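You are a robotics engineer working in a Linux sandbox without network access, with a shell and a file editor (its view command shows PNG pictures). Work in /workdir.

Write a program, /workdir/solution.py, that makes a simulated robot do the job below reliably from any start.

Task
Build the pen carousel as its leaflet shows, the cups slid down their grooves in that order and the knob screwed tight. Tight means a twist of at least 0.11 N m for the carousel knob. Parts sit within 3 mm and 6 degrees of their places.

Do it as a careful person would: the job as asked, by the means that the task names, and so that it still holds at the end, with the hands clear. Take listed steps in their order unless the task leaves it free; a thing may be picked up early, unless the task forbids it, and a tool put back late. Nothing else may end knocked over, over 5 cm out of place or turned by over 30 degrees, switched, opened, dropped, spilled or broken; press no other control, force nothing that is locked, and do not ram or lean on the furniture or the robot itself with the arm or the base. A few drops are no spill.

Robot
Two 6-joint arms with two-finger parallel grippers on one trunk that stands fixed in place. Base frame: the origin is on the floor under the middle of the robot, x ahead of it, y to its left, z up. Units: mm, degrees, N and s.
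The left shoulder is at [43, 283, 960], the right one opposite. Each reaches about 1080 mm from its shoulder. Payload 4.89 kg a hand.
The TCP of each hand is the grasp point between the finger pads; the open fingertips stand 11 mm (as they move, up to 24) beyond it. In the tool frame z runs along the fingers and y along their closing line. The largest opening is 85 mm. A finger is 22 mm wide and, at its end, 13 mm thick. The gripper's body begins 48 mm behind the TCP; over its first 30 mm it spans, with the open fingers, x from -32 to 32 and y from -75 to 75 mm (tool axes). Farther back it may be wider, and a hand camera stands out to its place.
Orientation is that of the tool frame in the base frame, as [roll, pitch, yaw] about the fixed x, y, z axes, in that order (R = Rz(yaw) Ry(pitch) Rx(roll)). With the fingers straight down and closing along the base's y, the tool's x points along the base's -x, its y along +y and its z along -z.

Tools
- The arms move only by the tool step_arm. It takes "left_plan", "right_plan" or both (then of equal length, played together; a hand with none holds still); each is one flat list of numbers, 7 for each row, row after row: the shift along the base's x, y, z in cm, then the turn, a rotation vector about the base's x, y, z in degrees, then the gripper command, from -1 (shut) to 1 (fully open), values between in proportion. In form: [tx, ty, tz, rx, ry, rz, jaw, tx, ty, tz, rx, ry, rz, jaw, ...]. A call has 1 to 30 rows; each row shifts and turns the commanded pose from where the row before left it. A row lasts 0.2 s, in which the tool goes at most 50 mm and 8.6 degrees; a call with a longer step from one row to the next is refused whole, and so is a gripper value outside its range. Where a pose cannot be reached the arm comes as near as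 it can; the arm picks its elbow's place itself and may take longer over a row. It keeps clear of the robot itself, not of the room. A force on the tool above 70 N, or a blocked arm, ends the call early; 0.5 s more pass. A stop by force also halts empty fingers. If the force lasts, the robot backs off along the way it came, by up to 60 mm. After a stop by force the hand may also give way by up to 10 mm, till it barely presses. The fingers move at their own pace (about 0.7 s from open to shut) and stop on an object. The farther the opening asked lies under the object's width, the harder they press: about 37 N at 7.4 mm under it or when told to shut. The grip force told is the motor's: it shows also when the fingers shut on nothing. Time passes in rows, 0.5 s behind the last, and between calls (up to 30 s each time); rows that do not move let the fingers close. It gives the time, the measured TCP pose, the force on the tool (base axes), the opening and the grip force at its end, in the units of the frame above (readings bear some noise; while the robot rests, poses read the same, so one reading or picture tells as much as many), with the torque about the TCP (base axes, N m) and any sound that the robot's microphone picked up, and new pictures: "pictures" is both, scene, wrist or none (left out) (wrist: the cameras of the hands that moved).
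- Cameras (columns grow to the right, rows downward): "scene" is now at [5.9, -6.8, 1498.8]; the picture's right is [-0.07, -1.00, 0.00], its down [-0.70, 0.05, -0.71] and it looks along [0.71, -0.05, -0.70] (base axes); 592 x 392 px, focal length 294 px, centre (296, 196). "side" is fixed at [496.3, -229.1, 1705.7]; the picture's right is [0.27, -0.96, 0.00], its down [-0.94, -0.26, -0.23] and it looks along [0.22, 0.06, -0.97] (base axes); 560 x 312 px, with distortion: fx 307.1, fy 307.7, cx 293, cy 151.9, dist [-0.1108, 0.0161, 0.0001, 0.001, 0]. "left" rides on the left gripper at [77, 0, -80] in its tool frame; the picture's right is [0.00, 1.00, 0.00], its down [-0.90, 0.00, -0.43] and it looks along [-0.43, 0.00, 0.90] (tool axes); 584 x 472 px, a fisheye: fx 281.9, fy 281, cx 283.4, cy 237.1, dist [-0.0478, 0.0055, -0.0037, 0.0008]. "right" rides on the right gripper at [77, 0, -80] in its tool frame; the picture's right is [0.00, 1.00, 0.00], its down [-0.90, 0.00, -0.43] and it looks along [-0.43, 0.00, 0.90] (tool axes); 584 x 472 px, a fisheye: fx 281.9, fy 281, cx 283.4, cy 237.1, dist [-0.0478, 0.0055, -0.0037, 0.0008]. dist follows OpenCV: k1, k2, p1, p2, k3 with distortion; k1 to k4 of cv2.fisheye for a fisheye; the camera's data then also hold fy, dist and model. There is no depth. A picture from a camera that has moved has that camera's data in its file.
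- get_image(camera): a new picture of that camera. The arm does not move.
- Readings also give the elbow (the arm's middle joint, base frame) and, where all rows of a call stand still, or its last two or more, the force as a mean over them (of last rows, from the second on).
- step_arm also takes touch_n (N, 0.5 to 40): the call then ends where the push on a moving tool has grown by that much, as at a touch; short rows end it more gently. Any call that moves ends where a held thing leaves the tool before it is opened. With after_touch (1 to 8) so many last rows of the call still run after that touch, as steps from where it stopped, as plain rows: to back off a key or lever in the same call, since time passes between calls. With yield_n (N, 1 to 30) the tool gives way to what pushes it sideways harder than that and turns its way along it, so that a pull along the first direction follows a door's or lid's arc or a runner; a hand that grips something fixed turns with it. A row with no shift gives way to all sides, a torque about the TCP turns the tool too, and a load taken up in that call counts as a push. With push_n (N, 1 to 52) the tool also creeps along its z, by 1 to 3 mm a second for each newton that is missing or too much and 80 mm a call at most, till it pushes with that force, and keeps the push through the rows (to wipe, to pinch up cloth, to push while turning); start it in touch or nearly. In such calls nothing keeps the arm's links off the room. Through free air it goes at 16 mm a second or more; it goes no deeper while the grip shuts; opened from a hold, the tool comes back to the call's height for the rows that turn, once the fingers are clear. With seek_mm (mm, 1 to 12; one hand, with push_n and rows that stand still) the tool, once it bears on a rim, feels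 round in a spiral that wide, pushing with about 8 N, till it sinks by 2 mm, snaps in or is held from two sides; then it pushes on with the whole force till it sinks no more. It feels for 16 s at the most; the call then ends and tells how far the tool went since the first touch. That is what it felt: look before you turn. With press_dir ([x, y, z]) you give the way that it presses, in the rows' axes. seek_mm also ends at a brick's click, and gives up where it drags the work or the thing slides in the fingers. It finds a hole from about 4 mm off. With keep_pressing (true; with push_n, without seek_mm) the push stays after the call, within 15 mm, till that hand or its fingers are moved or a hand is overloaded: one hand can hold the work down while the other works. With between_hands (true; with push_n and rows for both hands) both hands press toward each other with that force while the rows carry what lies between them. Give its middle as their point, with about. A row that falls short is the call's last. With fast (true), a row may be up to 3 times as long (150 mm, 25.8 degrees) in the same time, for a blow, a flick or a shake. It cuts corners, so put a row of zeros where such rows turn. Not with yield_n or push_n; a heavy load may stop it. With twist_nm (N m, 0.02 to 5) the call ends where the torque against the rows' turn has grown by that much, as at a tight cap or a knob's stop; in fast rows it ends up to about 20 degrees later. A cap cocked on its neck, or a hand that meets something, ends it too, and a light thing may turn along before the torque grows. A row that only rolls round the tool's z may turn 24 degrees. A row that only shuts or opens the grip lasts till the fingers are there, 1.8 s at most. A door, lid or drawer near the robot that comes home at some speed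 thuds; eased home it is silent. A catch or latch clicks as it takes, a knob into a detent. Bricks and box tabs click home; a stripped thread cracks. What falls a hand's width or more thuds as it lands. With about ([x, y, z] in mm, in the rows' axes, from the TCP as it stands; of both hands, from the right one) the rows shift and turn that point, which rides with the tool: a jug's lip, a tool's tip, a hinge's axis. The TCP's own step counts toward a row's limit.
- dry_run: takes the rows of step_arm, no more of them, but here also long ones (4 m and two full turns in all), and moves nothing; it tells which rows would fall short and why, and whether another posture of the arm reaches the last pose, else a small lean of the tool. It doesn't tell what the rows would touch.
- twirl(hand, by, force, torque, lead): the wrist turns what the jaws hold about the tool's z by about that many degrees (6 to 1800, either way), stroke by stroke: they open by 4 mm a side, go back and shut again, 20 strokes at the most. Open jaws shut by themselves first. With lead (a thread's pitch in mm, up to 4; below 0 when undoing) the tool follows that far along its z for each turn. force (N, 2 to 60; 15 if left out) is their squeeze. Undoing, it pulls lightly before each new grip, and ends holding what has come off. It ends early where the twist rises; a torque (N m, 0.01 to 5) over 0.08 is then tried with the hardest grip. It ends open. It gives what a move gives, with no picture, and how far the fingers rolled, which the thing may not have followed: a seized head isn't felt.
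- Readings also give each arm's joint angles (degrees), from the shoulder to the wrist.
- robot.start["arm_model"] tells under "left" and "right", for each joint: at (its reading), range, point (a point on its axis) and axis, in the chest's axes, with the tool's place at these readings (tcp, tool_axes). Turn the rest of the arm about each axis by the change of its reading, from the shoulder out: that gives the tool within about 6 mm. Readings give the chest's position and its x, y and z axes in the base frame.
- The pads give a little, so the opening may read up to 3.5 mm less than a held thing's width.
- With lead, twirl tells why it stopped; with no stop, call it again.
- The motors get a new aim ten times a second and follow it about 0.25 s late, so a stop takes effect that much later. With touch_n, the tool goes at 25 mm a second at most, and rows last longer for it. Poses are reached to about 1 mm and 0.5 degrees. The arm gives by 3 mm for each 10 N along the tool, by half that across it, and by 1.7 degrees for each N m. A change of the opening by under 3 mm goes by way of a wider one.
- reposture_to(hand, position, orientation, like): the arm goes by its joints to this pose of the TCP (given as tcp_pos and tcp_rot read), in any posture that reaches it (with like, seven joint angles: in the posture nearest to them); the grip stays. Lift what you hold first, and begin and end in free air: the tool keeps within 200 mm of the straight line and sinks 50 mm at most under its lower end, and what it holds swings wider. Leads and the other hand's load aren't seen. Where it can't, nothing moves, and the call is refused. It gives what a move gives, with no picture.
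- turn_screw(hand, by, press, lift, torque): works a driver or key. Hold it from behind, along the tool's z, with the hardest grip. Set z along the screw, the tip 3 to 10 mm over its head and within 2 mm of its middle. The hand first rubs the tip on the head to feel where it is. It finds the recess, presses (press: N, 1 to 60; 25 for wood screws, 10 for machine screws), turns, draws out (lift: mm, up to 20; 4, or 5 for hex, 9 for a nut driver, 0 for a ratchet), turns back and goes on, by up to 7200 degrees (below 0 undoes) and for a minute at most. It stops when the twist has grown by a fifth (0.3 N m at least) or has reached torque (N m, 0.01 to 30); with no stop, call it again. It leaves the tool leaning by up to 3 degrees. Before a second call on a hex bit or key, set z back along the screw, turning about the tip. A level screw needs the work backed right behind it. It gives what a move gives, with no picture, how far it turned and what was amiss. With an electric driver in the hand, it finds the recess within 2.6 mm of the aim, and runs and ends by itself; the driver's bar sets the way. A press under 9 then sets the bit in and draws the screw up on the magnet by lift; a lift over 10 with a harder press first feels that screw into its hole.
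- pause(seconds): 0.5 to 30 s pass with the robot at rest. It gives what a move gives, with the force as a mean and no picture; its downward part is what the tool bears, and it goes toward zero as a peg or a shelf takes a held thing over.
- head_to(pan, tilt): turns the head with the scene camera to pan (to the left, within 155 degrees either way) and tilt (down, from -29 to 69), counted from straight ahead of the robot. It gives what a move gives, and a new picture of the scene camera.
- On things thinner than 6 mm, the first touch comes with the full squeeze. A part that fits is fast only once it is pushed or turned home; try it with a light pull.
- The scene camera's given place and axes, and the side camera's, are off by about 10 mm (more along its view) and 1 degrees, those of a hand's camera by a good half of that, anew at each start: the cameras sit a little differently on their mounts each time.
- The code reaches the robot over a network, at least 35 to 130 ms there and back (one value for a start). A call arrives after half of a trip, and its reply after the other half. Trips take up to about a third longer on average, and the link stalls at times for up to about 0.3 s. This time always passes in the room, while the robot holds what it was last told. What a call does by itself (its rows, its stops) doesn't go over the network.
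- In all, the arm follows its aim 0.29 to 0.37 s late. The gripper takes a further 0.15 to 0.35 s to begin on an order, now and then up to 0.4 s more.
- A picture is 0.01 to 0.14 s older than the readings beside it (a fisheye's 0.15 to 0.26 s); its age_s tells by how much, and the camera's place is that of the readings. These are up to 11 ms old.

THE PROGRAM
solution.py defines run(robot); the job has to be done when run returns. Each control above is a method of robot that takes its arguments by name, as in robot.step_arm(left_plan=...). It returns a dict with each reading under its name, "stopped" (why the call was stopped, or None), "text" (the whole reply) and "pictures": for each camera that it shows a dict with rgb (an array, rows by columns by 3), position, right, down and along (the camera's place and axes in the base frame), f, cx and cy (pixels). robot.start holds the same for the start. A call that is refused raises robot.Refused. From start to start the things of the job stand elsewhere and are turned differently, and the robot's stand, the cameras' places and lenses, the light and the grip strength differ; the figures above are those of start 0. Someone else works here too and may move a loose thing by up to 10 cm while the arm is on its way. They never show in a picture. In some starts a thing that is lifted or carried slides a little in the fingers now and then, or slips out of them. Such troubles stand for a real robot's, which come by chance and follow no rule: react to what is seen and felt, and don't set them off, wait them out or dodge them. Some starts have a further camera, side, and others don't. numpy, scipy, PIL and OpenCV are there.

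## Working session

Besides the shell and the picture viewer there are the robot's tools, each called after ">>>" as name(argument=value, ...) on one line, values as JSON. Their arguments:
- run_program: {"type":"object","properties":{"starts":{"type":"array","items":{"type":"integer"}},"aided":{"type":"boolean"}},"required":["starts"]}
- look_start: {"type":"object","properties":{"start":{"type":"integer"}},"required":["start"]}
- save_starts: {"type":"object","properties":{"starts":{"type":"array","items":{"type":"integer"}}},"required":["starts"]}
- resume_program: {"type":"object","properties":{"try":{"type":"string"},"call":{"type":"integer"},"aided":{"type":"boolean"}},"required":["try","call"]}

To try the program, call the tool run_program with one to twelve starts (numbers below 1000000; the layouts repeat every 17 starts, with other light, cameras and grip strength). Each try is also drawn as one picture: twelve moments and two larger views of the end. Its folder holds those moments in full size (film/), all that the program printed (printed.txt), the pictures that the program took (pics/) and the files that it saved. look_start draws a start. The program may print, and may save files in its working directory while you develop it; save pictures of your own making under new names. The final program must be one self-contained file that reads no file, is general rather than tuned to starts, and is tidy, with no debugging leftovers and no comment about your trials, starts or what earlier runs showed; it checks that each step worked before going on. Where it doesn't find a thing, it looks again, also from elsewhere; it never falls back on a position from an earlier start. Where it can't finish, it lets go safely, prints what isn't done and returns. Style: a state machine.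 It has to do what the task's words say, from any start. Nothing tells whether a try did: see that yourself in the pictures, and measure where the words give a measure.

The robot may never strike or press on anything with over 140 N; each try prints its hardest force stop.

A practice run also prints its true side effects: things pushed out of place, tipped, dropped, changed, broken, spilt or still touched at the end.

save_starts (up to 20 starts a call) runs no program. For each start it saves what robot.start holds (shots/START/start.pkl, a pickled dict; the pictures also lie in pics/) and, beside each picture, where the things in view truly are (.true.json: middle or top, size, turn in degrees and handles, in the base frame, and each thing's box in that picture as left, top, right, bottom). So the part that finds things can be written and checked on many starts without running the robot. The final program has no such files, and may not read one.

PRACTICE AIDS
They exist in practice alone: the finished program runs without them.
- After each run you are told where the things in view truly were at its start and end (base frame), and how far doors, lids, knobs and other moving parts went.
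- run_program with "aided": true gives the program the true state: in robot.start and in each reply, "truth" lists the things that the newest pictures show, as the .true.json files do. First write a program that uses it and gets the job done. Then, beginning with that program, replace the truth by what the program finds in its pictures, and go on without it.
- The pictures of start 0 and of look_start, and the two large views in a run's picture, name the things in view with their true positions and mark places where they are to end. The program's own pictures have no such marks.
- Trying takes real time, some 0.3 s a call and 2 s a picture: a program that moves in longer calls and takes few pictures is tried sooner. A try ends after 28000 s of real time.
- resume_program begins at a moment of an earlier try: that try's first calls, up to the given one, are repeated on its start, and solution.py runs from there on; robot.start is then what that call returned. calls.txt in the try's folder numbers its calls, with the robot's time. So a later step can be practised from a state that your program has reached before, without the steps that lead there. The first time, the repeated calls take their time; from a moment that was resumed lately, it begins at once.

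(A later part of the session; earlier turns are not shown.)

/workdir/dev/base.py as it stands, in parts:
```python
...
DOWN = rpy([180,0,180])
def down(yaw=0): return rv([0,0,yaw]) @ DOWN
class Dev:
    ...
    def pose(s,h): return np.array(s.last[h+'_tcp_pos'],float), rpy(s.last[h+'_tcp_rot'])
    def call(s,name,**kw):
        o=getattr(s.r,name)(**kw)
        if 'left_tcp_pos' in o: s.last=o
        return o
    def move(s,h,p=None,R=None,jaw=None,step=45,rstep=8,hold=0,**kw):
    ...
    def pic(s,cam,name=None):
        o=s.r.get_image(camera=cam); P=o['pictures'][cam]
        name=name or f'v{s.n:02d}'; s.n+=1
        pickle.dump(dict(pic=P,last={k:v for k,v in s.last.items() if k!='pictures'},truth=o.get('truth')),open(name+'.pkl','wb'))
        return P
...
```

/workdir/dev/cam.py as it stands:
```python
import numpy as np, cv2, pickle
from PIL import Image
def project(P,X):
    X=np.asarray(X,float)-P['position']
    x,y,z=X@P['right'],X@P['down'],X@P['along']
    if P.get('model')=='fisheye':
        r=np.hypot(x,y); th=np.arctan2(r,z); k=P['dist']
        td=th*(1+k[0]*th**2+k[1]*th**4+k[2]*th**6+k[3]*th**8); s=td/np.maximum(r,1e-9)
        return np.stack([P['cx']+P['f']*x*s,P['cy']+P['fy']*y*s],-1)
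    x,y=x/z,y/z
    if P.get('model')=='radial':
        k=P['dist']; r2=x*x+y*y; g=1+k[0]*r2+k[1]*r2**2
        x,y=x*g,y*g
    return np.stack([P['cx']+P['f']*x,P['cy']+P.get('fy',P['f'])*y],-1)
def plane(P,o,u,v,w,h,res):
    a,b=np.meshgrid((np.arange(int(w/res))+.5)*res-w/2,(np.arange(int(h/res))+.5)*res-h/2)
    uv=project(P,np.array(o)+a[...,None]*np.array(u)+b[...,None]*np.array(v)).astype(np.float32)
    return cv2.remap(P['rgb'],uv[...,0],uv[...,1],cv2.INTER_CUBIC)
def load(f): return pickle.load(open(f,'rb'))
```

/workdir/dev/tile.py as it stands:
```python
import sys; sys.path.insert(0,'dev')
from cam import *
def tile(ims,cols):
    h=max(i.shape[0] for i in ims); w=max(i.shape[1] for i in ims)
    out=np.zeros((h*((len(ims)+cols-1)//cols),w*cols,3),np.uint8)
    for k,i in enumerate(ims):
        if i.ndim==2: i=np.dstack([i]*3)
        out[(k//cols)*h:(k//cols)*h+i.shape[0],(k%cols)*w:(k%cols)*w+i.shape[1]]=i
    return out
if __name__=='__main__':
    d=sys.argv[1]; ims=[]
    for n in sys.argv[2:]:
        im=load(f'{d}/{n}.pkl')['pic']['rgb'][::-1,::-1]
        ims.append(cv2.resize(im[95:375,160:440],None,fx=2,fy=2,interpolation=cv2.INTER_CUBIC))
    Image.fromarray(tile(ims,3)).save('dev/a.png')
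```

View /workdir/dev/a.png

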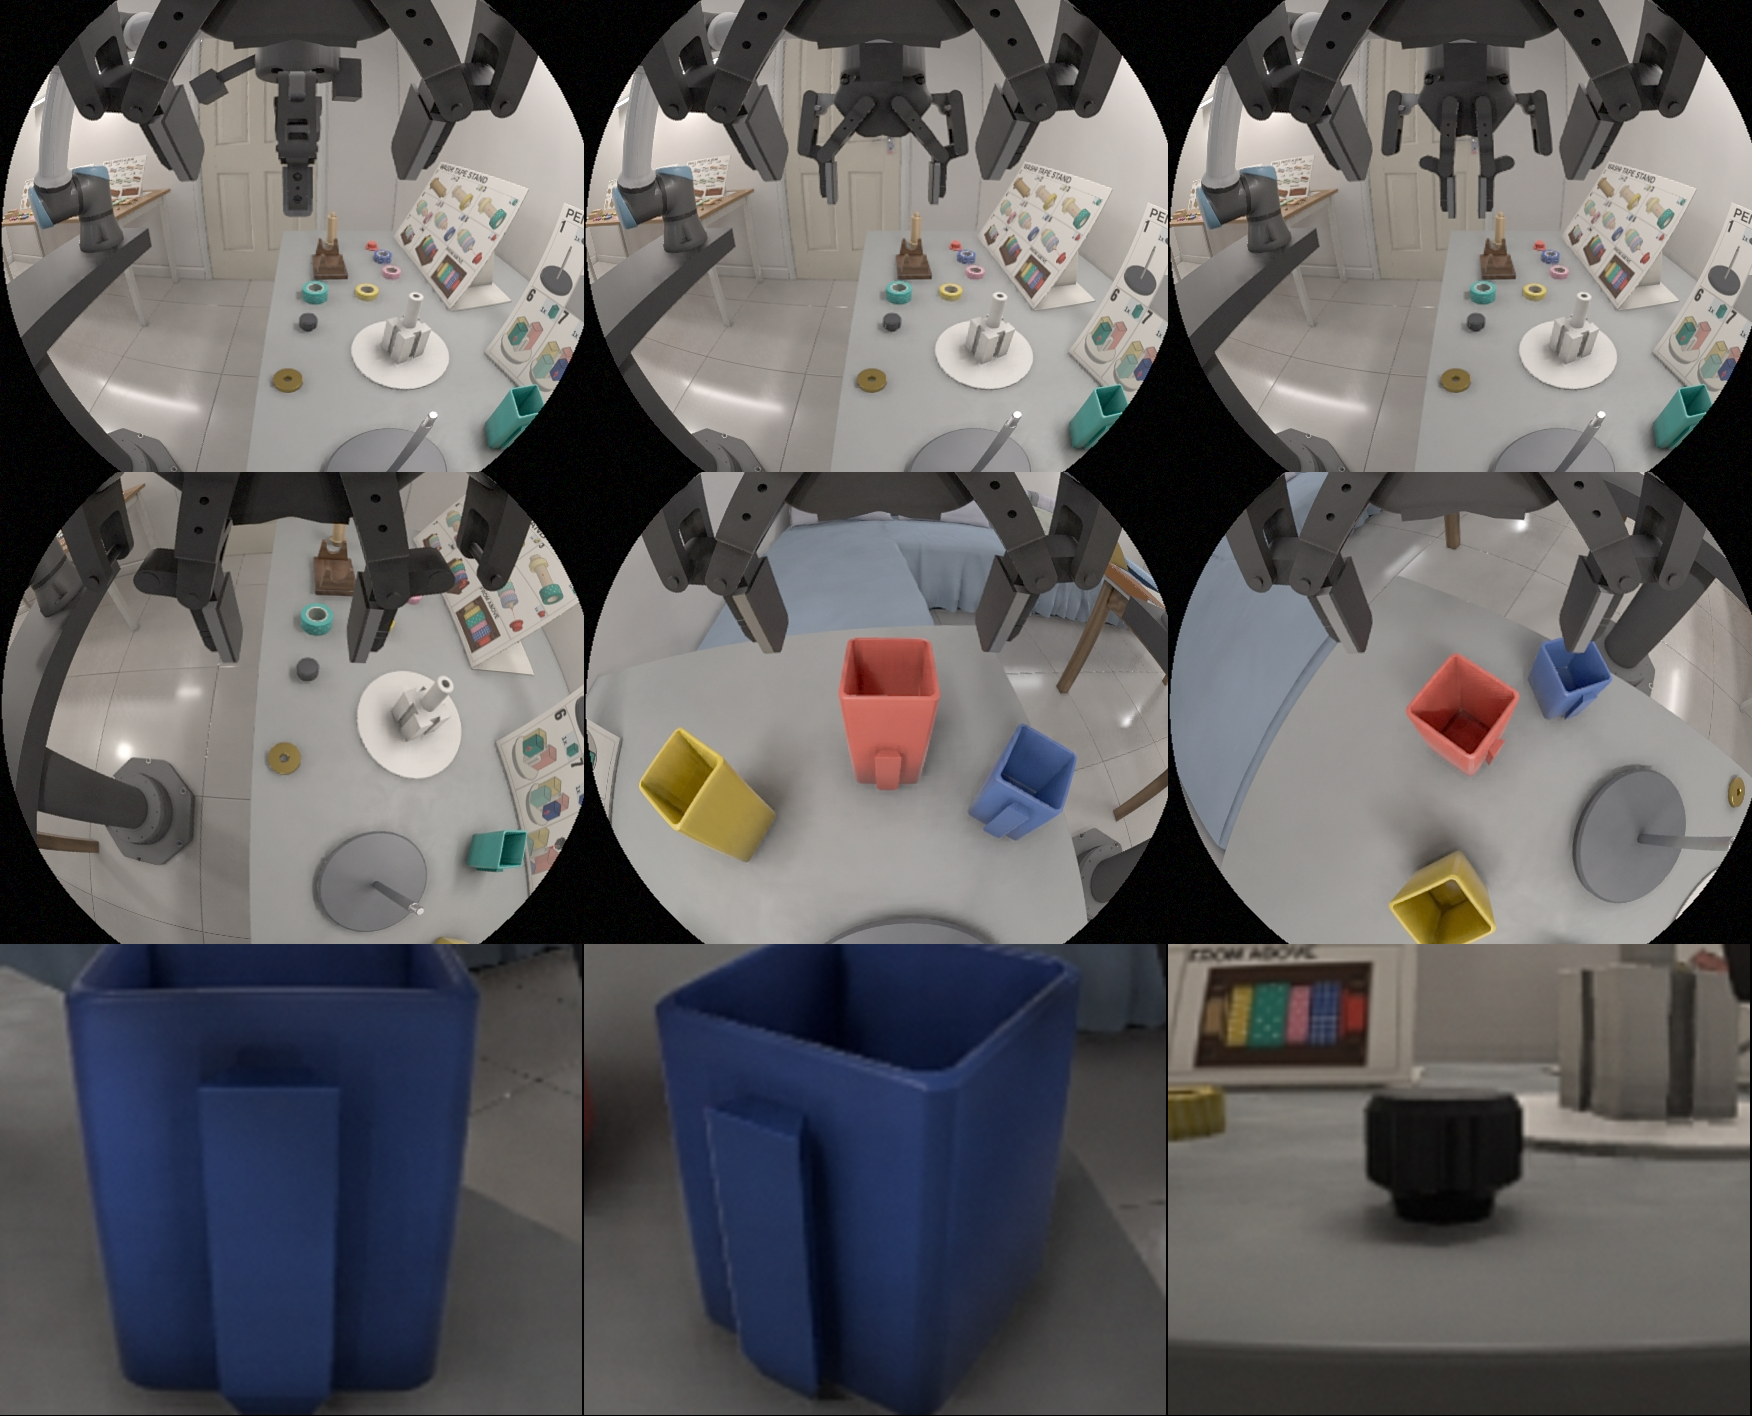

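>>> run_program(starts=[0])

```text
start 0: the program ran to its end; ended at 22 s after 41 calls; force stops 0; side effects: none; picture: runs/006_start0/film.png
truly, at the start (base frame, mm): carousel foot middle [734.0, -96.0, 805.0], turned -98.0 degrees; bearing ring middle [623.0, 72.0, 734.0], turned -10.0 degrees; carousel turntable middle [804.0, 122.0, 786.0], turned -73.0 degrees; red pen cup middle [725.0, -292.0, 780.0], turned -96.0 degrees; yellow pen cup middle [849.0, -241.0, 774.0], turned 151.0 degrees; teal pen cup middle [904.0, -85.0, 768.0], turned 76.0 degrees; blue pen cup middle [639.0, -237.0, 762.0], turned -132.0 degrees; carousel knob middle [654.0, 199.0, 743.0], turned 172.0 degrees; teal washi tape roll middle [670.0, 300.0, 742.0], turned -90.0 degrees; yellow washi tape roll middle [780.0, 305.0, 737.0], turned -90.0 degrees; tape stand middle [710.0, 430.0, 761.0], turned -90.0 degrees; pink washi tape roll middle [860.0, 390.0, 737.0], turned -90.0 degrees
truly, at the end (base frame, mm): carousel foot middle [734.0, -96.0, 805.0], turned -98.0 degrees; bearing ring middle [662.0, 131.0, 734.0], turned -13.0 degrees; carousel turntable middle [804.0, 122.0, 786.0], turned -73.0 degrees; red pen cup middle [725.0, -292.0, 780.0], turned -96.0 degrees; yellow pen cup middle [849.0, -241.0, 774.0], turned 151.0 degrees; teal pen cup middle [904.0, -85.0, 768.0], turned 76.0 degrees; blue pen cup middle [639.0, -237.0, 762.0], turned -132.0 degrees; carousel knob middle [654.0, 199.0, 743.0], turned 172.0 degrees; teal washi tape roll middle [670.0, 300.0, 742.0], turned -90.0 degrees; yellow washi tape roll middle [780.0, 305.0, 737.0], turned -90.0 degrees; tape stand middle [710.0, 430.0, 761.0], turned -90.0 degrees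; pink washi tape roll middle [860.0, 390.0, 737.0], turned -90.0 degrees
left t 2.5 -> [640.  72. 800.] err [-2.4 -1.5 -0.9] [-0.  -0.  -0.1] F [0.5, 0.2, -0.1] M [0.0, 0.01, -0.01] w 85.1 0.1 
[0.4, 0, 0] [638.5, 71.6, 800.0] [180.0, 0.0, 180.0] [562.   71.9 879.8] [19.6, 38.1, 0.0, 92.0, 130.1, 90.0, 19.6]
[0.4, 0, 0] [639.3, 71.5, 800.0] [180.0, 0.0, 179.9] [563.2  71.7 879.5] [19.6, 38.2, 0.0, 91.8, 130.0, 90.0, 19.5]
[0.4, 0, 0] [639.3, 71.5, 800.1] [180.0, 0.0, 179.9] [563.2  71.6 879.5] [19.6, 38.2, 0.0, 91.8, 130.0, 90.0, 19.5]
[0.4, 0, 0] [640.6, 72.2, 800.0] [180.0, 0.0, 180.0] [564.2  72.5 879.4] [19.5, 38.2, 0.0, 91.8, 130.0, 90.0, 19.4]
[0.4, 0, 0] [640.6, 72.2, 800.0] [180.0, 0.0, 179.9] [564.1  72.5 879.4] [19.5, 38.2, 0.0, 91.8, 130.0, 90.0, 19.4]
[0.4, 0, 0] [641.6, 72.5, 800.0] [180.0, 0.0, 179.9] [565.3  72.3 879.4] [19.5, 38.3, 0.0, 91.6, 129.9, 90.0, 19.4]
[0, 0.4, 0] [641.9, 73.3, 799.9] [180.0, 0.0, 180.0] [565.2  73.6 879.6] [19.4, 38.3, 0.0, 91.7, 130.0, 90.0, 19.3]
[0, 0.4, 0] [641.8, 73.3, 799.9] [180.0, 0.0, 179.9] [565.2  73.5 879.6] [19.4, 38.3, 0.0, 91.7, 129.9, 90.0, 19.3]
[0, 0.4, 0] [641.8, 73.2, 799.9] [180.0, 0.0, 179.9] [565.2  73.5 879.6] [19.4, 38.3, 0.0, 91.7, 129.9, 90.0, 19.3]
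[0, 0.4, 0] [641.8, 74.4, 799.9] [180.0, 0.0, 179.9] [565.1  74.4 879.8] [19.3, 38.2, 0.0, 91.8, 130.0, 90.0, 19.2]
[0, 0.4, 0] [642.8, 74.5, 800.0] [180.0, 0.0, 179.9] [566.2  74.5 879.6] [19.3, 38.3, 0.0, 91.6, 129.9, 90.0, 19.2]
[0, 0.4, 0] [642.0, 75.2, 799.9] [180.0, 0.0, 179.9] [565.2  75.5 879.5] [19.2, 38.2, 0.0, 91.9, 130.1, 90.0, 19.2]
[-0.4, 0, 0] [641.9, 75.3, 799.9] [180.0, 0.0, 179.9] [565.1  75.6 879.5] [19.2, 38.2, 0.0, 91.9, 130.0, 90.0, 19.2]
[-0.4, 0, 0] [641.9, 75.3, 799.9] [180.0, 0.0, 179.9] [565.1  75.6 879.6] [19.2, 38.2, 0.0, 91.9, 130.0, 90.0, 19.2]
[-0.4, 0, 0] [640.7, 75.4, 799.8] [180.0, 0.0, 179.9] [564.4  75.6 879.5] [19.2, 38.1, 0.0, 92.0, 130.1, 90.0, 19.2]
[-0.4, 0, 0] [640.6, 74.4, 799.9] [180.0, 0.0, 179.9] [564.3  74.7 879.7] [19.3, 38.1, 0.0, 91.9, 130.1, 90.0, 19.3]
[0, -0.4, 0] [640.7, 74.3, 799.9] [180.0, 0.0, 179.9] [564.4  74.7 879.7] [19.3, 38.1, 0.0, 91.9, 130.1, 90.0, 19.3]
[0, -0.4, 0] [640.7, 73.5, 800.0] [180.0, 0.0, 179.9] [563.9  73.5 879.4] [19.4, 38.2, 0.0, 91.9, 130.0, 90.0, 19.3]
[0, -0.4, 0] [640.7, 73.5, 800.0] [180.0, 0.0, 179.9] [564.   73.5 879.4] [19.4, 38.2, 0.0, 91.9, 130.0, 90.0, 19.3]
[0, -0.4, 0] [640.7, 73.4, 800.0] [180.0, 0.0, 179.9] [564.   73.5 879.4] [19.4, 38.2, 0.0, 91.9, 130.0, 90.0, 19.3]
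```

```bash
cd /workdir; python3 - <<'E'
import sys; sys.path.insert(0,'dev')
from tile import *
np.set_printoptions(precision=2,suppress=True)
ref=None
for k in range(20):
    D=load(f'runs/006_start0/q{k:02d}.pkl'); P=D['pic']
    im=plane(P,[662,131,739],[1,0,0],[0,1,0],60,60,.25).astype(np.float32)
    g=im[...,0]-im[...,2]
    if ref is None: ref=g; p0=P['position']; t0=np.array(D['last']['left_tcp_pos'])
    W=np.eye(2,3,dtype=np.float32); _,W=cv2.findTransformECC(ref,g,W,cv2.MOTION_TRANSLATION,(3,100,1e-6),None,5)
    print(k,'apparent shift of ring',W[:,2]*.25,'cam',P['position']-p0,'tcp',np.array(D['last']['left_tcp_pos'])-t0)
E
```

```text
0 apparent shift of ring [-0. -0.] cam [0. 0. 0.] tcp [0. 0. 0.]
1 apparent shift of ring [ 0.1  -0.16] cam [ 1.2 -0.2 -0.3] tcp [ 0.8 -0.1  0. ]
2 apparent shift of ring [ 0.01 -0.3 ] cam [ 1.2 -0.3 -0.3] tcp [ 0.8 -0.1  0.1]
3 apparent shift of ring [ 0.15 -0.19] cam [ 2.2  0.6 -0.4] tcp [2.1 0.6 0. ]
4 apparent shift of ring [ 0.1  -0.09] cam [ 2.1  0.6 -0.4] tcp [2.1 0.6 0. ]
5 apparent shift of ring [ 0.32 -0.26] cam [ 3.3  0.4 -0.4] tcp [3.1 0.9 0. ]
6 apparent shift of ring [0.3  0.22] cam [ 3.2  1.7 -0.2] tcp [ 3.4  1.7 -0.1]
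7 apparent shift of ring [0.33 0.16] cam [ 3.2  1.6 -0.2] tcp [ 3.3  1.7 -0.1]
8 apparent shift of ring [0.37 0.22] cam [ 3.2  1.6 -0.2] tcp [ 3.3  1.6 -0.1]
9 apparent shift of ring [0.47 0.43] cam [3.1 2.5 0. ] tcp [ 3.3  2.8 -0.1]
10 apparent shift of ring [0.46 0.52] cam [ 4.2  2.6 -0.2] tcp [4.3 2.9 0. ]
11 apparent shift of ring [0.15 0.33] cam [ 3.2  3.6 -0.3] tcp [ 3.5  3.6 -0.1]
12 apparent shift of ring [0.2  0.49] cam [ 3.1  3.7 -0.3] tcp [ 3.4  3.7 -0.1]
13 apparent shift of ring [0.19 0.46] cam [ 3.1  3.7 -0.2] tcp [ 3.4  3.7 -0.1]
14 apparent shift of ring [0.4 0.4] cam [ 2.4  3.7 -0.3] tcp [ 2.2  3.8 -0.2]
15 apparent shift of ring [0.56 0.51] cam [ 2.3  2.8 -0.1] tcp [ 2.1  2.8 -0.1]
16 apparent shift of ring [0.71 0.59] cam [ 2.4  2.8 -0.1] tcp [ 2.2  2.7 -0.1]
17 apparent shift of ring [-0.01  0.08] cam [ 1.9  1.6 -0.4] tcp [2.2 1.9 0. ]
18 apparent shift of ring [0.12 0.08] cam [ 2.   1.6 -0.4] tcp [2.2 1.9 0. ]
19 apparent shift of ring [ 0.03 -0.02] cam [ 2.   1.6 -0.4] tcp [2.2 1.8 0. ]
```

```bash
cd /workdir; python3 - <<'E'
import sys; sys.path.insert(0,'dev')
from tile import *
from base import *
np.set_printoptions(precision=3,suppress=True)
C0=np.array([[0,1,0],[-.9028,0,-.43],[-.43,0,.9028]]).T
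for k in range(20):
    D=load(f'runs/006_start0/q{k:02d}.pkl'); P=D['pic']; L=D['last']
    C=np.array([P['right'],P['down'],P['along']]).T
    Rt=C@C0.T
    print(k,Rot.from_matrix(Rt@DOWN.T).as_rotvec(degrees=True),L['left_tcp_rot'],P['position']-Rt@[76.6,0,-79.6]-L['left_tcp_pos'],L['left_joint angles'])
E
```

```text
0 [ 0.02   0.013 -0.179] [180.0, 0.0, 180.0] [0.079 0.09  0.187] [19.6, 38.1, 0.0, 92.0, 130.1, 90.0, 19.6]
1 [ 0.05   0.033 -0.182] [180.0, 0.0, 179.9] [ 0.454  0.025 -0.145] [19.6, 38.2, 0.0, 91.8, 130.0, 90.0, 19.5]
2 [ 0.044  0.02  -0.183] [180.0, 0.0, 179.9] [ 0.472 -0.085 -0.227] [19.6, 38.2, 0.0, 91.8, 130.0, 90.0, 19.5]
3 [ 0.033  0.013 -0.176] [180.0, 0.0, 180.0] [ 0.179  0.111 -0.213] [19.5, 38.2, 0.0, 91.8, 130.0, 90.0, 19.4]
4 [ 0.035  0.    -0.179] [180.0, 0.0, 179.9] [ 0.096  0.108 -0.196] [19.5, 38.2, 0.0, 91.8, 130.0, 90.0, 19.4]
5 [ 0.028  0.02  -0.165] [180.0, 0.0, 179.9] [ 0.272 -0.382 -0.227] [19.5, 38.3, 0.0, 91.6, 129.9, 90.0, 19.4]
6 [ 0.015  0.008 -0.172] [180.0, 0.0, 180.0] [-0.111  0.087  0.09 ] [19.4, 38.3, 0.0, 91.7, 130.0, 90.0, 19.3]
7 [ 0.018  0.008 -0.176] [180.0, 0.0, 179.9] [-0.011 -0.006  0.09 ] [19.4, 38.3, 0.0, 91.7, 129.9, 90.0, 19.3]
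8 [ 0.021  0.008 -0.176] [180.0, 0.0, 179.9] [-0.011  0.094  0.09 ] [19.4, 38.3, 0.0, 91.7, 129.9, 90.0, 19.3]
9 [ 0.035  0.002 -0.17 ] [180.0, 0.0, 179.9] [-0.101 -0.175  0.294] [19.3, 38.2, 0.0, 91.8, 130.0, 90.0, 19.2]
10 [ 0.034  0.02  -0.161] [180.0, 0.0, 179.9] [-0.028 -0.171 -0.027] [19.3, 38.3, 0.0, 91.6, 129.9, 90.0, 19.2]
11 [ 0.027 -0.01  -0.172] [180.0, 0.0, 179.9] [-0.183  0.104  0.011] [19.2, 38.2, 0.0, 91.9, 130.1, 90.0, 19.2]
12 [ 0.036  0.002 -0.172] [180.0, 0.0, 179.9] [-0.201  0.122 -0.006] [19.2, 38.2, 0.0, 91.9, 130.0, 90.0, 19.2]
13 [ 0.036  0.002 -0.172] [180.0, 0.0, 179.9] [-0.201  0.122  0.094] [19.2, 38.2, 0.0, 91.9, 130.0, 90.0, 19.2]
14 [ 0.032 -0.018 -0.168] [180.0, 0.0, 179.9] [0.324 0.015 0.125] [19.2, 38.1, 0.0, 92.0, 130.1, 90.0, 19.2]
15 [ 0.04   0.005 -0.175] [180.0, 0.0, 179.9] [0.286 0.118 0.201] [19.3, 38.1, 0.0, 91.9, 130.1, 90.0, 19.3]
16 [ 0.031  0.    -0.173] [180.0, 0.0, 179.9] [0.296 0.211 0.204] [19.3, 38.1, 0.0, 91.9, 130.1, 90.0, 19.3]
17 [ 0.035  0.    -0.167] [180.0, 0.0, 179.9] [-0.204 -0.175 -0.196] [19.4, 38.2, 0.0, 91.9, 130.0, 90.0, 19.3]
18 [ 0.025 -0.005 -0.165] [180.0, 0.0, 179.9] [-0.094 -0.182 -0.192] [19.4, 38.2, 0.0, 91.9, 130.0, 90.0, 19.3]
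19 [ 0.025 -0.005 -0.165] [180.0, 0.0, 179.9] [-0.094 -0.082 -0.192] [19.4, 38.2, 0.0, 91.9, 130.0, 90.0, 19.3]
```

```bash
cd /workdir; cat > dev/vis0.py <<'E'
import numpy as np, cv2, pickle
from scipy.spatial.transform import Rotation as Rot
def rpy(r): return Rot.from_euler('xyz', r, degrees=True).as_matrix()
def turn(v): return Rot.from_rotvec(v, degrees=True).as_matrix()
def unit(v): v=np.asarray(v,float); return v/np.maximum(np.linalg.norm(v,axis=-1,keepdims=True),1e-9)
class Pose:
    def __init__(s,p=(0,0,0),R=None): s.p=np.array(p,float); s.R=np.eye(3) if R is None else np.array(R,float)
    def __matmul__(s,o): return Pose(s.p+s.R@o.p,s.R@o.R)
    def inv(s): return Pose(-s.R.T@s.p,s.R.T)
    def apply(s,X): return np.asarray(X)@s.R.T+s.p
    def local(s,X): return (np.asarray(X)-s.p)@s.R
    def nudged(s,d): return Pose(s.p+d[:3],turn(d[3:])@s.R)
UP=np.array([0,0,1.])
def prism_distance(X,pr):
    cx,cy,hx,hy,r,z0,z1=pr
    a=np.abs(X[...,0]-cx)-hx+r; b=np.abs(X[...,1]-cy)-hy+r
    d=np.hypot(np.maximum(a,0),np.maximum(b,0))+np.minimum(np.maximum(a,b),0)-r
    h=np.maximum(z0-X[...,2],X[...,2]-z1)
    return np.hypot(np.maximum(d,0),np.maximum(h,0))+np.minimum(np.maximum(d,h),0)
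class Shape:
    def __init__(s): s.rows=[]; s.solids=[]
    def _add(s,c,t,rho,m,spread,crease):
        n=len(c); B=lambda v,k: np.broadcast_to(v,(n,k))
        for sg in ((1,) if crease else (1,-1)):
            s.rows.append(np.hstack([c,B(sg*t,3),B(rho,1),B(m,3),B(-2 if crease else np.cos(np.radians(spread)),1)]))
    def line(s,a,b,rho=0.,m=(0,0,0),spread=180,crease=False,step=2.5,n=None):
        a,b=np.array(a,float),np.array(b,float); n=n or max(2,int(np.linalg.norm(b-a)/step))
        s._add(a+(b-a)*((np.arange(n)+.5)/n)[:,None],unit(b-a),rho,unit(m),spread,crease)
    def circle(s,r,z,rho=0.,out=1,up=1,crease=False,n=48):
        a=np.arange(n)*2*np.pi/n; e=np.stack([np.cos(a),np.sin(a),0*a],1)
        s._add(e*(r-out*rho)+UP*(z-up*rho),np.cross(UP,e),rho,unit(out*e+up*UP),45,crease)
    def solid(s,hx,hy,r,z0,z1,cx=0,cy=0): s.solids.append((cx,cy,hx,hy,r,z0,z1))
    def rod(s,r,z0,z1,skip=2,n=None): s.solid(r,r,r,z0,z1); s.line([0,0,z0+skip],[0,0,z1-skip],r,n=n)
    def distance(s,X): return np.min([prism_distance(X,p) for p in s.solids],0)
    def contour(s,eye):
        E=np.vstack(s.rows); c,t,rho,m,lim=E[:,:3],E[:,3:6],E[:,6:7],E[:,7:10],E[:,10]
        ray=c-eye; ray-= (ray*t).sum(1,keepdims=True)*t; L=np.linalg.norm(ray,axis=1,keepdims=True); ray/=L
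        k=np.minimum(rho/L,.9); n=np.cross(t,ray)*np.sqrt(1-k*k)-ray*k
        ok=(n*m).sum(1)>=lim
        return (c+rho*n),t,n,ok
def hidden(X,eye,shape):
    d=eye-X; L=np.linalg.norm(d,axis=1,keepdims=True); s=np.arange(2,200,2.)
    Q=X[:,None]+(d/L)[:,None]*np.minimum(s,L)[...,None]
    return shape.distance(Q).min(1)<-.4
def foot(D):
    s=Shape(); s.solid(D['R'],D['R'],D['R'],0,D['h']); s.circle(D['R'],D['h'],1.,n=90); s.circle(D['R'],0,1.,up=-1,n=90)
    s.rod(D['r'],D['h'],D['z1'],n=40); s.rod(D['rt'],D['z1'],D['z2'],n=4); s.circle(D['rt'],D['z2'],.8,n=12); return s
def ring(D):
    s=Shape(); s.solid(D['R'],D['R'],D['R'],0,D['h']); s.circle(D['R'],D['h'],.5); s.circle(D['R'],0,.5,up=-1); s.circle(D['r'],D['h'],.5,out=-1,n=20); return s
def knob(D):
    s=Shape(); s.rod(D['R'],D['z1'],D['h'],n=6); s.rod(D['r'],0,D['z1'],1,n=3); s.circle(D['R'],D['h'],2); s.circle(D['R'],D['z1'],2,up=-1); s.circle(D['r'],0,.3,up=-1,n=24); return s
def table(D):
    s=Shape(); R,a,z=D['R'],D['a'],D['z1']; s.solid(R,R,R,0,D['h']); s.circle(R,D['h'],.5,crease=True,n=120)
    s.solid(a,a,0,0,z); s.rod(D['r'],z,D['z2'],n=20); s.circle(D['r'],D['z2'],1,n=30); s.circle(D['b'],D['z2'],.3,out=-1,n=20)
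    for k in range(4):
        Q=turn([0,0,90*k])
        for g in (1,-1):
            s.line(Q@[a,g*(D['g']+1),z],Q@[a,g*(a-1),z],crease=True,n=6)
            s.line(Q@[a,g*D['g'],D['h']+3],Q@[a,g*D['g'],z-3],crease=True,n=8)
        s.line(Q@[a,a,D['h']+2],Q@[a,a,z-2],m=Q@[1,1,0],spread=45,n=14)
        s.line(Q@[a-D['gd'],-5,z],Q@[a-D['gd'],5,z],crease=True,n=4)
    return s
def cup(D):
    s=Shape(); a,r,h,w=D['a'],D['r'],D['h'],D['w']; s.solid(a,a,r,0,h); s.solid(3,D['tw'],0,0,D['th'],cx=-D['tx']+3)
    for k in range(4):
        Q=turn([0,0,90*k]); e=a-r-1; f=.8
        s.line(Q@[a-f,-e,h-f],Q@[a-f,e,h-f],f,Q@[1,0,1],45,n=16)
        s.line(Q@[a-w+f,-e,h-f],Q@[a-w+f,e,h-f],f,Q@[-1,0,1],45,n=16)
        s.line(Q@[a-f,-e,f],Q@[a-f,e,f],f,Q@[1,0,-1],45,n=16)
        s.line(Q@[a-r,a-r,3],Q@[a-r,a-r,h-3],r,Q@[1,1,0],45,n=25)
    for g in (1,-1): s.line([-D['tx'],g*D['tw'],8],[-D['tx'],g*D['tw'],D['th']-2],crease=True,n=14)
    s.line([-D['tx'],-5,D['th']],[-D['tx'],5,D['th']],crease=True,n=4)
    return s
C0=np.array([[0,1,0],[-.9028,0,-.43],[-.43,0,.9028]]).T
C0=Rot.from_matrix(C0).as_matrix()
class View:
    def __init__(s,f,h,mode='tcp'):
        D=pickle.load(open(f,'rb')); P=s.P=D['pic']; L=D['last']; s.name=f[-6:-4]
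        s.img=cv2.GaussianBlur(P['rgb'].astype(np.float32),(0,0),.6)
        R=Rot.from_matrix(np.array([P['right'],P['down'],P['along']]).T).as_matrix()@C0.T
        a=Pose(L[h+'_tcp_pos'],rpy(L[h+'_tcp_rot'])); b=Pose(P['position']-R@[76.6,0,-80],R)
        s.tool={'tcp':a,'cam':b,'mix':Pose((a.p+b.p)/2,R)}[mode]
    def pixel(s,X):
        P=s.P; r=np.hypot(X[...,0],X[...,1]); th=np.arctan2(r,X[...,2]); k=P['dist']; t2=th*th
        g=th*(1+t2*(k[0]+t2*(k[1]+t2*(k[2]+t2*k[3]))))/np.maximum(r,1e-9)
        return np.stack([P['cx']+P['f']*X[...,0]*g,P['cy']+P['fy']*X[...,1]*g],-1)
def find_edges(img,uv,nrm,reach):
    o=np.arange(-reach-1,reach+1.01,.5); tg=nrm[:,::-1]*[1,-1]; prof=0
    for k in (-1,0,1):
        Q=(uv[:,None]+k*tg[:,None]+o[None,:,None]*nrm[:,None]).astype(np.float32)
        prof=prof+cv2.remap(img,Q[...,0],Q[...,1],cv2.INTER_LINEAR)/3
    g=np.linalg.norm(prof[:,2:]-prof[:,:-2],axis=-1); o=o[1:-1]
    pk=(g[:,1:-1]>=g[:,2:])&(g[:,1:-1]>g[:,:-2])
    sc=pk*np.sqrt(g[:,1:-1])*np.exp(-.5*(o[1:-1]/reach)**2*2); i=sc.argmax(1)+1; r=np.arange(len(i))
    a,b,c=g[r,i-1],g[r,i],g[r,i+1]
    return o[i]+.25*(a-c)/np.minimum(a-2*b+c,-1e-6), b*(sc.max(1)>0)
E
cat > dev/dims.py <<'E'
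import sys; sys.path.insert(0,'dev')
from vis0 import *
from tile import tile, Image
from scipy.optimize import least_squares
np.set_printoptions(precision=2,suppress=True,linewidth=200)
def cp(x,y,yaw): return [x+3*np.cos(np.radians(yaw)),y+3*np.sin(np.radians(yaw)),yaw]
h=sys.argv[1]; mode=sys.argv[2]
r4,r5='runs/004_start0/','runs/005_start0/'
if h=='left':
    B=[(table,dict(R=82.5,h=4,a=24,z1=58,r=10.5,z2=112,b=5.2,g=5.5,gd=6),[804,122,-73],[r4+n for n in 't0 t1 t2 t3 t4 t5 t6'.split()]),
       (knob,dict(R=15.5,h=25.5,z1=7,r=10),[654,199,0],[r4+'k0',r4+'k1',r5+'k2']),
       (ring,dict(R=20.5,h=9,r=5.2),[623,72,0],[r4+'r0',r4+'r1'])]
else:
    B=[(foot,dict(R=69,h=14,r=4.8,z1=139,rt=4,z2=151),[734,-96,0],[r4+'f0',r4+'f1',r4+'f2',r5+'f3',r5+'f4']),
       (cup,dict(a=25,r=3.5,h=100,w=2.5,tx=31,tw=7.5,th=52),cp(725,-292,-96),[r5+n for n in 'c0 c1 c2 c3 c4'.split()]),
       (cup,dict(a=25,r=3.5,h=64,w=2.5,tx=31,tw=7.5,th=52),cp(639,-237,-132),[r5+n for n in 'b0 b1 b2'.split()])]
V=[[View(f+'.pkl',h,mode) for f in b[3]] for b in B]
nv=sum(map(len,V))
x=np.concatenate([np.zeros(6)]+[np.r_[b[2],730,list(b[1].values())] for b in B]+[np.zeros(3*nv)]); x0=x.copy()
sig=np.concatenate([[6,6,6,.6,.6,.6]]+[np.r_[5,5,5,1,[2]*len(b[1])] for b in B]+[np.full(3*nv,.3)])
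def items(x):
    M=Pose([76.6,0,-80],C0).nudged(x[:6]); i=6; j=len(x)-3*nv
    for b,vs in zip(B,V):
        n=len(b[1]); T=Pose([x[i],x[i+1],x[i+3]],turn([0,0,x[i+2]])); S=b[0](dict(zip(b[1],x[i+4:i+4+n]))); i+=4+n
        for v in vs:
            C=T.inv()@Pose(v.tool.p+x[j:j+3],v.tool.R)@M; j+=3
            yield v,S,C
for it,reach in enumerate([16,12,9,6,4,3,2,2,1.5,1.5]):
    obs=[]; ims=[]
    for v,S,C in items(x):
        X,t,n,ok=S.contour(C.p); ok&=~hidden(X,C.p,S); idx=np.flatnonzero(ok)
        uv=v.pixel(C.local(X[idx])); tg=unit(v.pixel(C.local(X[idx]+.1*t[idx]))-uv); nr=tg[:,::-1]*[1,-1]
        d,g=find_edges(v.img,uv,nr,reach); k=g>3
        obs.append((idx[k],(uv+d[:,None]*nr)[k],nr[k],np.minimum(g[k]/15,1)))
        im=cv2.resize(v.P['rgb'],None,fx=2,fy=2,interpolation=cv2.INTER_CUBIC)
        for q in uv: cv2.circle(im,tuple(np.round((q*2+.5)*16).astype(int)),12,(255,0,255),-1,cv2.LINE_AA,4)
        c=np.clip((uv.mean(0)*2).astype(int),220,[940,720]); ims.append(im[c[1]-220:c[1]+220,c[0]-220:c[0]+220][::-1,::-1])
    def res(x): return np.concatenate([w*((v.pixel(C.local(S.contour(C.p)[0][idx]))-q)*nr).sum(1) for (v,S,C),(idx,q,nr,w) in zip(items(x),obs)])
    free=np.ones(len(x),bool)
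    if it<4:
        free[:]=False; free[:6]=True
    for _ in range(3):
        r=res(x); 
        if _==0: J=np.stack([(res(x+.01*np.eye(len(x))[i])-r)/.01 for i in np.flatnonzero(free)],1)
        w=1/(1+(r/(.25*reach))**2)
        x[free]-=np.linalg.solve(J.T@(J*w[:,None])+np.diag(1/sig[free]**2),J.T@(w*r)+((x-x0)/sig**2)[free])
    print(it,np.median(np.abs(res(x))),x[:6])
i=6
for b in B:
    n=len(b[1]); print(b[0].__name__,x[i:i+4],b[2],dict(zip(b[1],x[i+4:i+4+n].round(2).tolist()))); i+=4+n
print(x[i:].reshape(-1,3).T, x[i:].std())
Image.fromarray(tile(ims,4)).save(f'dev/fit_{h}.png')
E
(python3 dev/dims.py left cam | tail -8; python3 dev/dims.py left tcp | tail -8) > dev/l.txt & python3 dev/dims.py right cam | tail -8; python3 dev/dims.py right tcp | tail -8; wait; cat dev/l.txt
```

```text
8 0.13028782023835506 [ 0.53 -1.23 -1.25 -0.21  0.3   0.07]
9 0.1290653239305163 [ 0.45 -1.23 -1.2  -0.21  0.31  0.07]
foot [734.7  -96.43  -0.   730.29] [734, -96, 0] {'R': 70.42, 'h': 13.61, 'r': 4.92, 'z1': 139.0, 'rt': 3.89, 'z2': 151.6}
cup [ 724.81 -294.86  -96.52  731.22] [np.float64(724.6864146101971), np.float64(-294.98356568610484), -96] {'a': 25.09, 'r': 4.92, 'h': 99.42, 'w': 2.9, 'tx': 31.23, 'tw': 7.87, 'th': 53.31}
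cup [ 637.14 -239.89 -132.4   731.39] [np.float64(636.9926081809234), np.float64(-239.22943447643217), -132] {'a': 24.86, 'r': 4.35, 'h': 63.77, 'w': 2.74, 'tx': 31.55, 'tw': 7.87, 'th': 51.73}
[[ 0.16  0.05 -0.12  0.07 -0.16  0.01  0.17 -0.01 -0.14 -0.04 -0.   -0.16  0.16]
 [-0.02  0.05  0.18 -0.13 -0.08  0.11  0.15  0.02 -0.18 -0.1  -0.18  0.07  0.11]
 [-0.08 -0.03 -0.06  0.04  0.09 -0.01 -0.08  0.08 -0.05 -0.05  0.02 -0.08 -0.07]] 0.10221068289665619
8 0.1332574381477299 [ 0.36 -1.49 -0.89 -0.23  0.3   0.03]
9 0.13240559675502792 [ 0.3  -1.48 -0.83 -0.23  0.31  0.03]
foot [734.05 -96.3   -0.   729.97] [734, -96, 0] {'R': 70.19, 'h': 13.34, 'r': 4.92, 'z1': 139.0, 'rt': 3.89, 'z2': 150.74}
cup [ 724.2  -294.78  -96.38  731.1 ] [np.float64(724.6864146101971), np.float64(-294.98356568610484), -96] {'a': 24.97, 'r': 4.99, 'h': 98.83, 'w': 2.92, 'tx': 31.02, 'tw': 7.83, 'th': 54.01}
cup [ 636.52 -239.86 -132.26  730.72] [np.float64(636.9926081809234), np.float64(-239.22943447643217), -132] {'a': 24.81, 'r': 4.45, 'h': 63.51, 'w': 2.76, 'tx': 31.45, 'tw': 7.84, 'th': 51.64}
[[ 0.14  0.15 -0.13 -0.1  -0.06 -0.16  0.02  0.12 -0.05  0.07 -0.02 -0.2   0.21]
 [ 0.06  0.12  0.02 -0.14 -0.05  0.25  0.09 -0.08 -0.19 -0.07 -0.18  0.08  0.1 ]
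 [-0.08  0.06 -0.06  0.02  0.06 -0.11 -0.12  0.12  0.    0.01 -0.01 -0.01 -0.04]] 0.11007660021578775
8 0.17011061819118575 [ 2.14 -2.34 -3.34  0.27  0.45 -0.21]
9 0.16811237399192563 [ 2.19 -2.35 -3.31  0.26  0.44 -0.22]
table [804.49 122.72 -73.13 730.27] [804, 122, -73] {'R': 84.57, 'h': 4.18, 'a': 25.7, 'z1': 59.39, 'r': 10.8, 'z2': 111.51, 'b': 5.14, 'g': 5.65, 'gd': 5.91}
knob [654.23 198.6    0.   729.64] [654, 199, 0] {'R': 15.81, 'h': 24.72, 'z1': 6.92, 'r': 10.04}
ring [623.34  71.87  -0.   730.02] [623, 72, 0] {'R': 20.67, 'h': 8.94, 'r': 5.9}
[[ 0.05  0.21 -0.06 -0.22  0.01  0.08 -0.08 -0.07  0.07 -0.01 -0.03  0.03]
 [ 0.33  0.03 -0.21 -0.1   0.12 -0.04 -0.14 -0.14 -0.01  0.16 -0.12  0.12]
 [-0.3   0.15 -0.09  0.1  -0.09  0.14  0.06 -0.01  0.09 -0.05 -0.02  0.02]] 0.12600367295287168
8 0.1660166719478339 [ 2.14 -2.5  -2.65  0.25  0.39 -0.19]
9 0.17038434689365486 [ 2.15 -2.49 -2.66  0.25  0.39 -0.19]
table [804.26 122.52 -72.99 730.52] [804, 122, -73] {'R': 84.12, 'h': 4.85, 'a': 25.57, 'z1': 59.69, 'r': 10.75, 'z2': 111.55, 'b': 5.13, 'g': 5.62, 'gd': 5.87}
knob [654.17 198.67   0.   729.89] [654, 199, 0] {'R': 15.75, 'h': 24.76, 'z1': 6.99, 'r': 9.81}
ring [623.44  71.47  -0.   730.01] [623, 72, 0] {'R': 20.61, 'h': 9.06, 'r': 5.96}
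[[ 0.09  0.03  0.1  -0.2   0.01 -0.02 -0.   -0.08  0.09 -0.02  0.01 -0.01]
 [ 0.08  0.06 -0.15  0.06  0.13 -0.03 -0.16  0.02 -0.1   0.08  0.01 -0.01]
 [-0.21  0.19 -0.01  0.07 -0.1   0.03 -0.02 -0.01  0.09 -0.08 -0.01  0.01]] 0.08870116979263672
```

View /workdir/dev/fit_left.png

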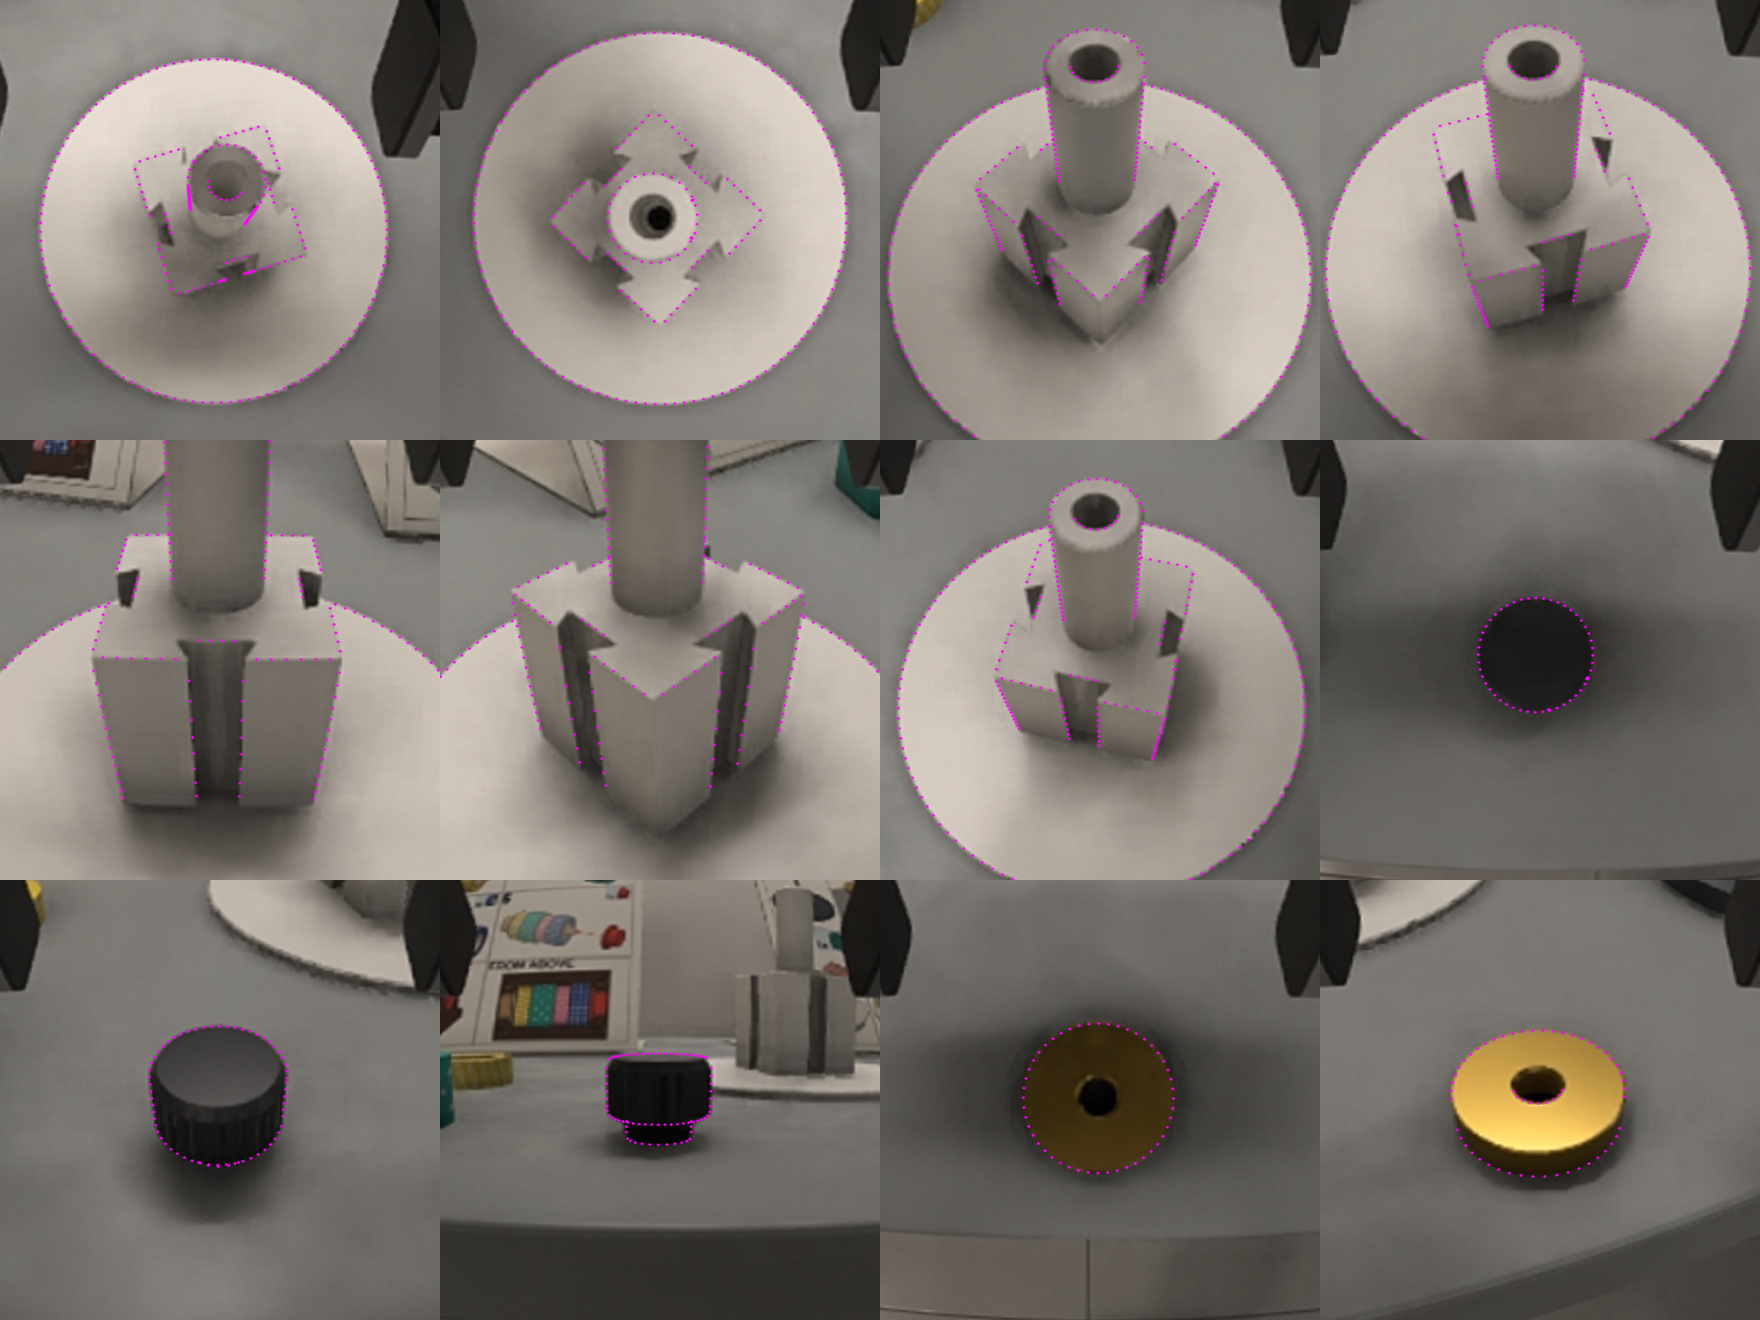

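```bash
cd /workdir
cat >> dev/base.py <<'E'
np.set_printoptions(precision=2,suppress=True,linewidth=200)
def J(w): return w/42.5-1
def tip(w): return 11+np.sqrt(57.15**2-(37.4-(85-w)/2)**2)-43.2
def truth(d,cam,name):
    o=d.r.get_image(camera=cam)
    t=[t for t in o['truth'] if name in t['name']]
    print('   truth',[(k['name'],k['centre'],k['yaw'],k['tilt']) for k in t])
    return t[0] if t else None
def fine(d,h,p,R):
    for i in range(4):
        if i and np.linalg.norm((d.pose(h)[0]-p)[:2])<.55: break
        d.move(h,p,R)
def extra(o):
    print('     |',' | '.join(l for l in o['text'].split('\n') if not l.startswith(('left_','right_','chest','head','time','left joints','right joints'))))
def push(d,h,dz,step=2,**kw):
    n=int(np.ceil(abs(dz)/step)); o=d.call('step_arm',**{h+'_plan':[0,0,dz/n/10,0,0,0,d.jaw[h]]*n},**kw)
    print('push',dz,kw,'t',o['time'],o[h+'_tcp_pos'],o[h+'_tcp_rot'],'F',o[h+'_wrist_force'],'M',o[h+'_moment'],'w',o[h+'_gripper_width']); extra(o); return o
E
cat dev/base.py > solution.py; cat >> solution.py <<'E'
def run(robot):
    d=Dev(robot); h='left'
    d.move('right',[500,-450,1050])
    d.move(h,[640,72,800],down(0),jaw=J(60),hold=2)
    t=truth(d,h,'ring'); c=np.array(t['centre'])
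    fine(d,h,[c[0],c[1],800],down(0))
    d.pic(h,'r_pre')
    fine(d,h,[c[0],c[1],730+tip(41)+1.5],down(0))
    extra(d.move(h,jaw=-1))
    extra(d.move(h,[c[0],c[1],940]))
    d.pic(h,'r_held'); t=truth(d,h,'ring'); off=np.array(t['centre'])-d.pose(h)[0]; print('off',off)
    F=np.array([734.,-96,881])
    fine(d,h,F-off+[0,0,4.5+8],down(0))
    d.pic(h,'r_above')
    push(d,h,-25,touch_n=3)
    truth(d,h,'ring')
    push(d,h,-35,touch_n=3)
    d.pic(h,'r_on')
    extra(d.move(h,jaw=J(60),hold=3))
    extra(d.move(h,[734,-96,940]))
    truth(d,h,'ring'); truth(d,h,'foot');  d.pic(h,'r_done')
    d.move(h,[804,122,940]); t=truth(d,h,'turntable'); c=np.array(t['centre'])
    d.move(h,[c[0],c[1],880],jaw=J(50))
    fine(d,h,[c[0],c[1],828],down(0))
    extra(d.move(h,jaw=-1))
    extra(d.move(h,[c[0],c[1],1000],hold=2))
    d.pic(h,'t_held'); t=truth(d,h,'turntable'); off=np.array(t['centre'])-d.pose(h)[0]; print('off',off)
    fine(d,h,F-off+[0,0,56+8],down(0))
    d.pic(h,'t_above')
    push(d,h,-25,touch_n=3)
    truth(d,h,'turntable')
E
```

```text
(no output)
```

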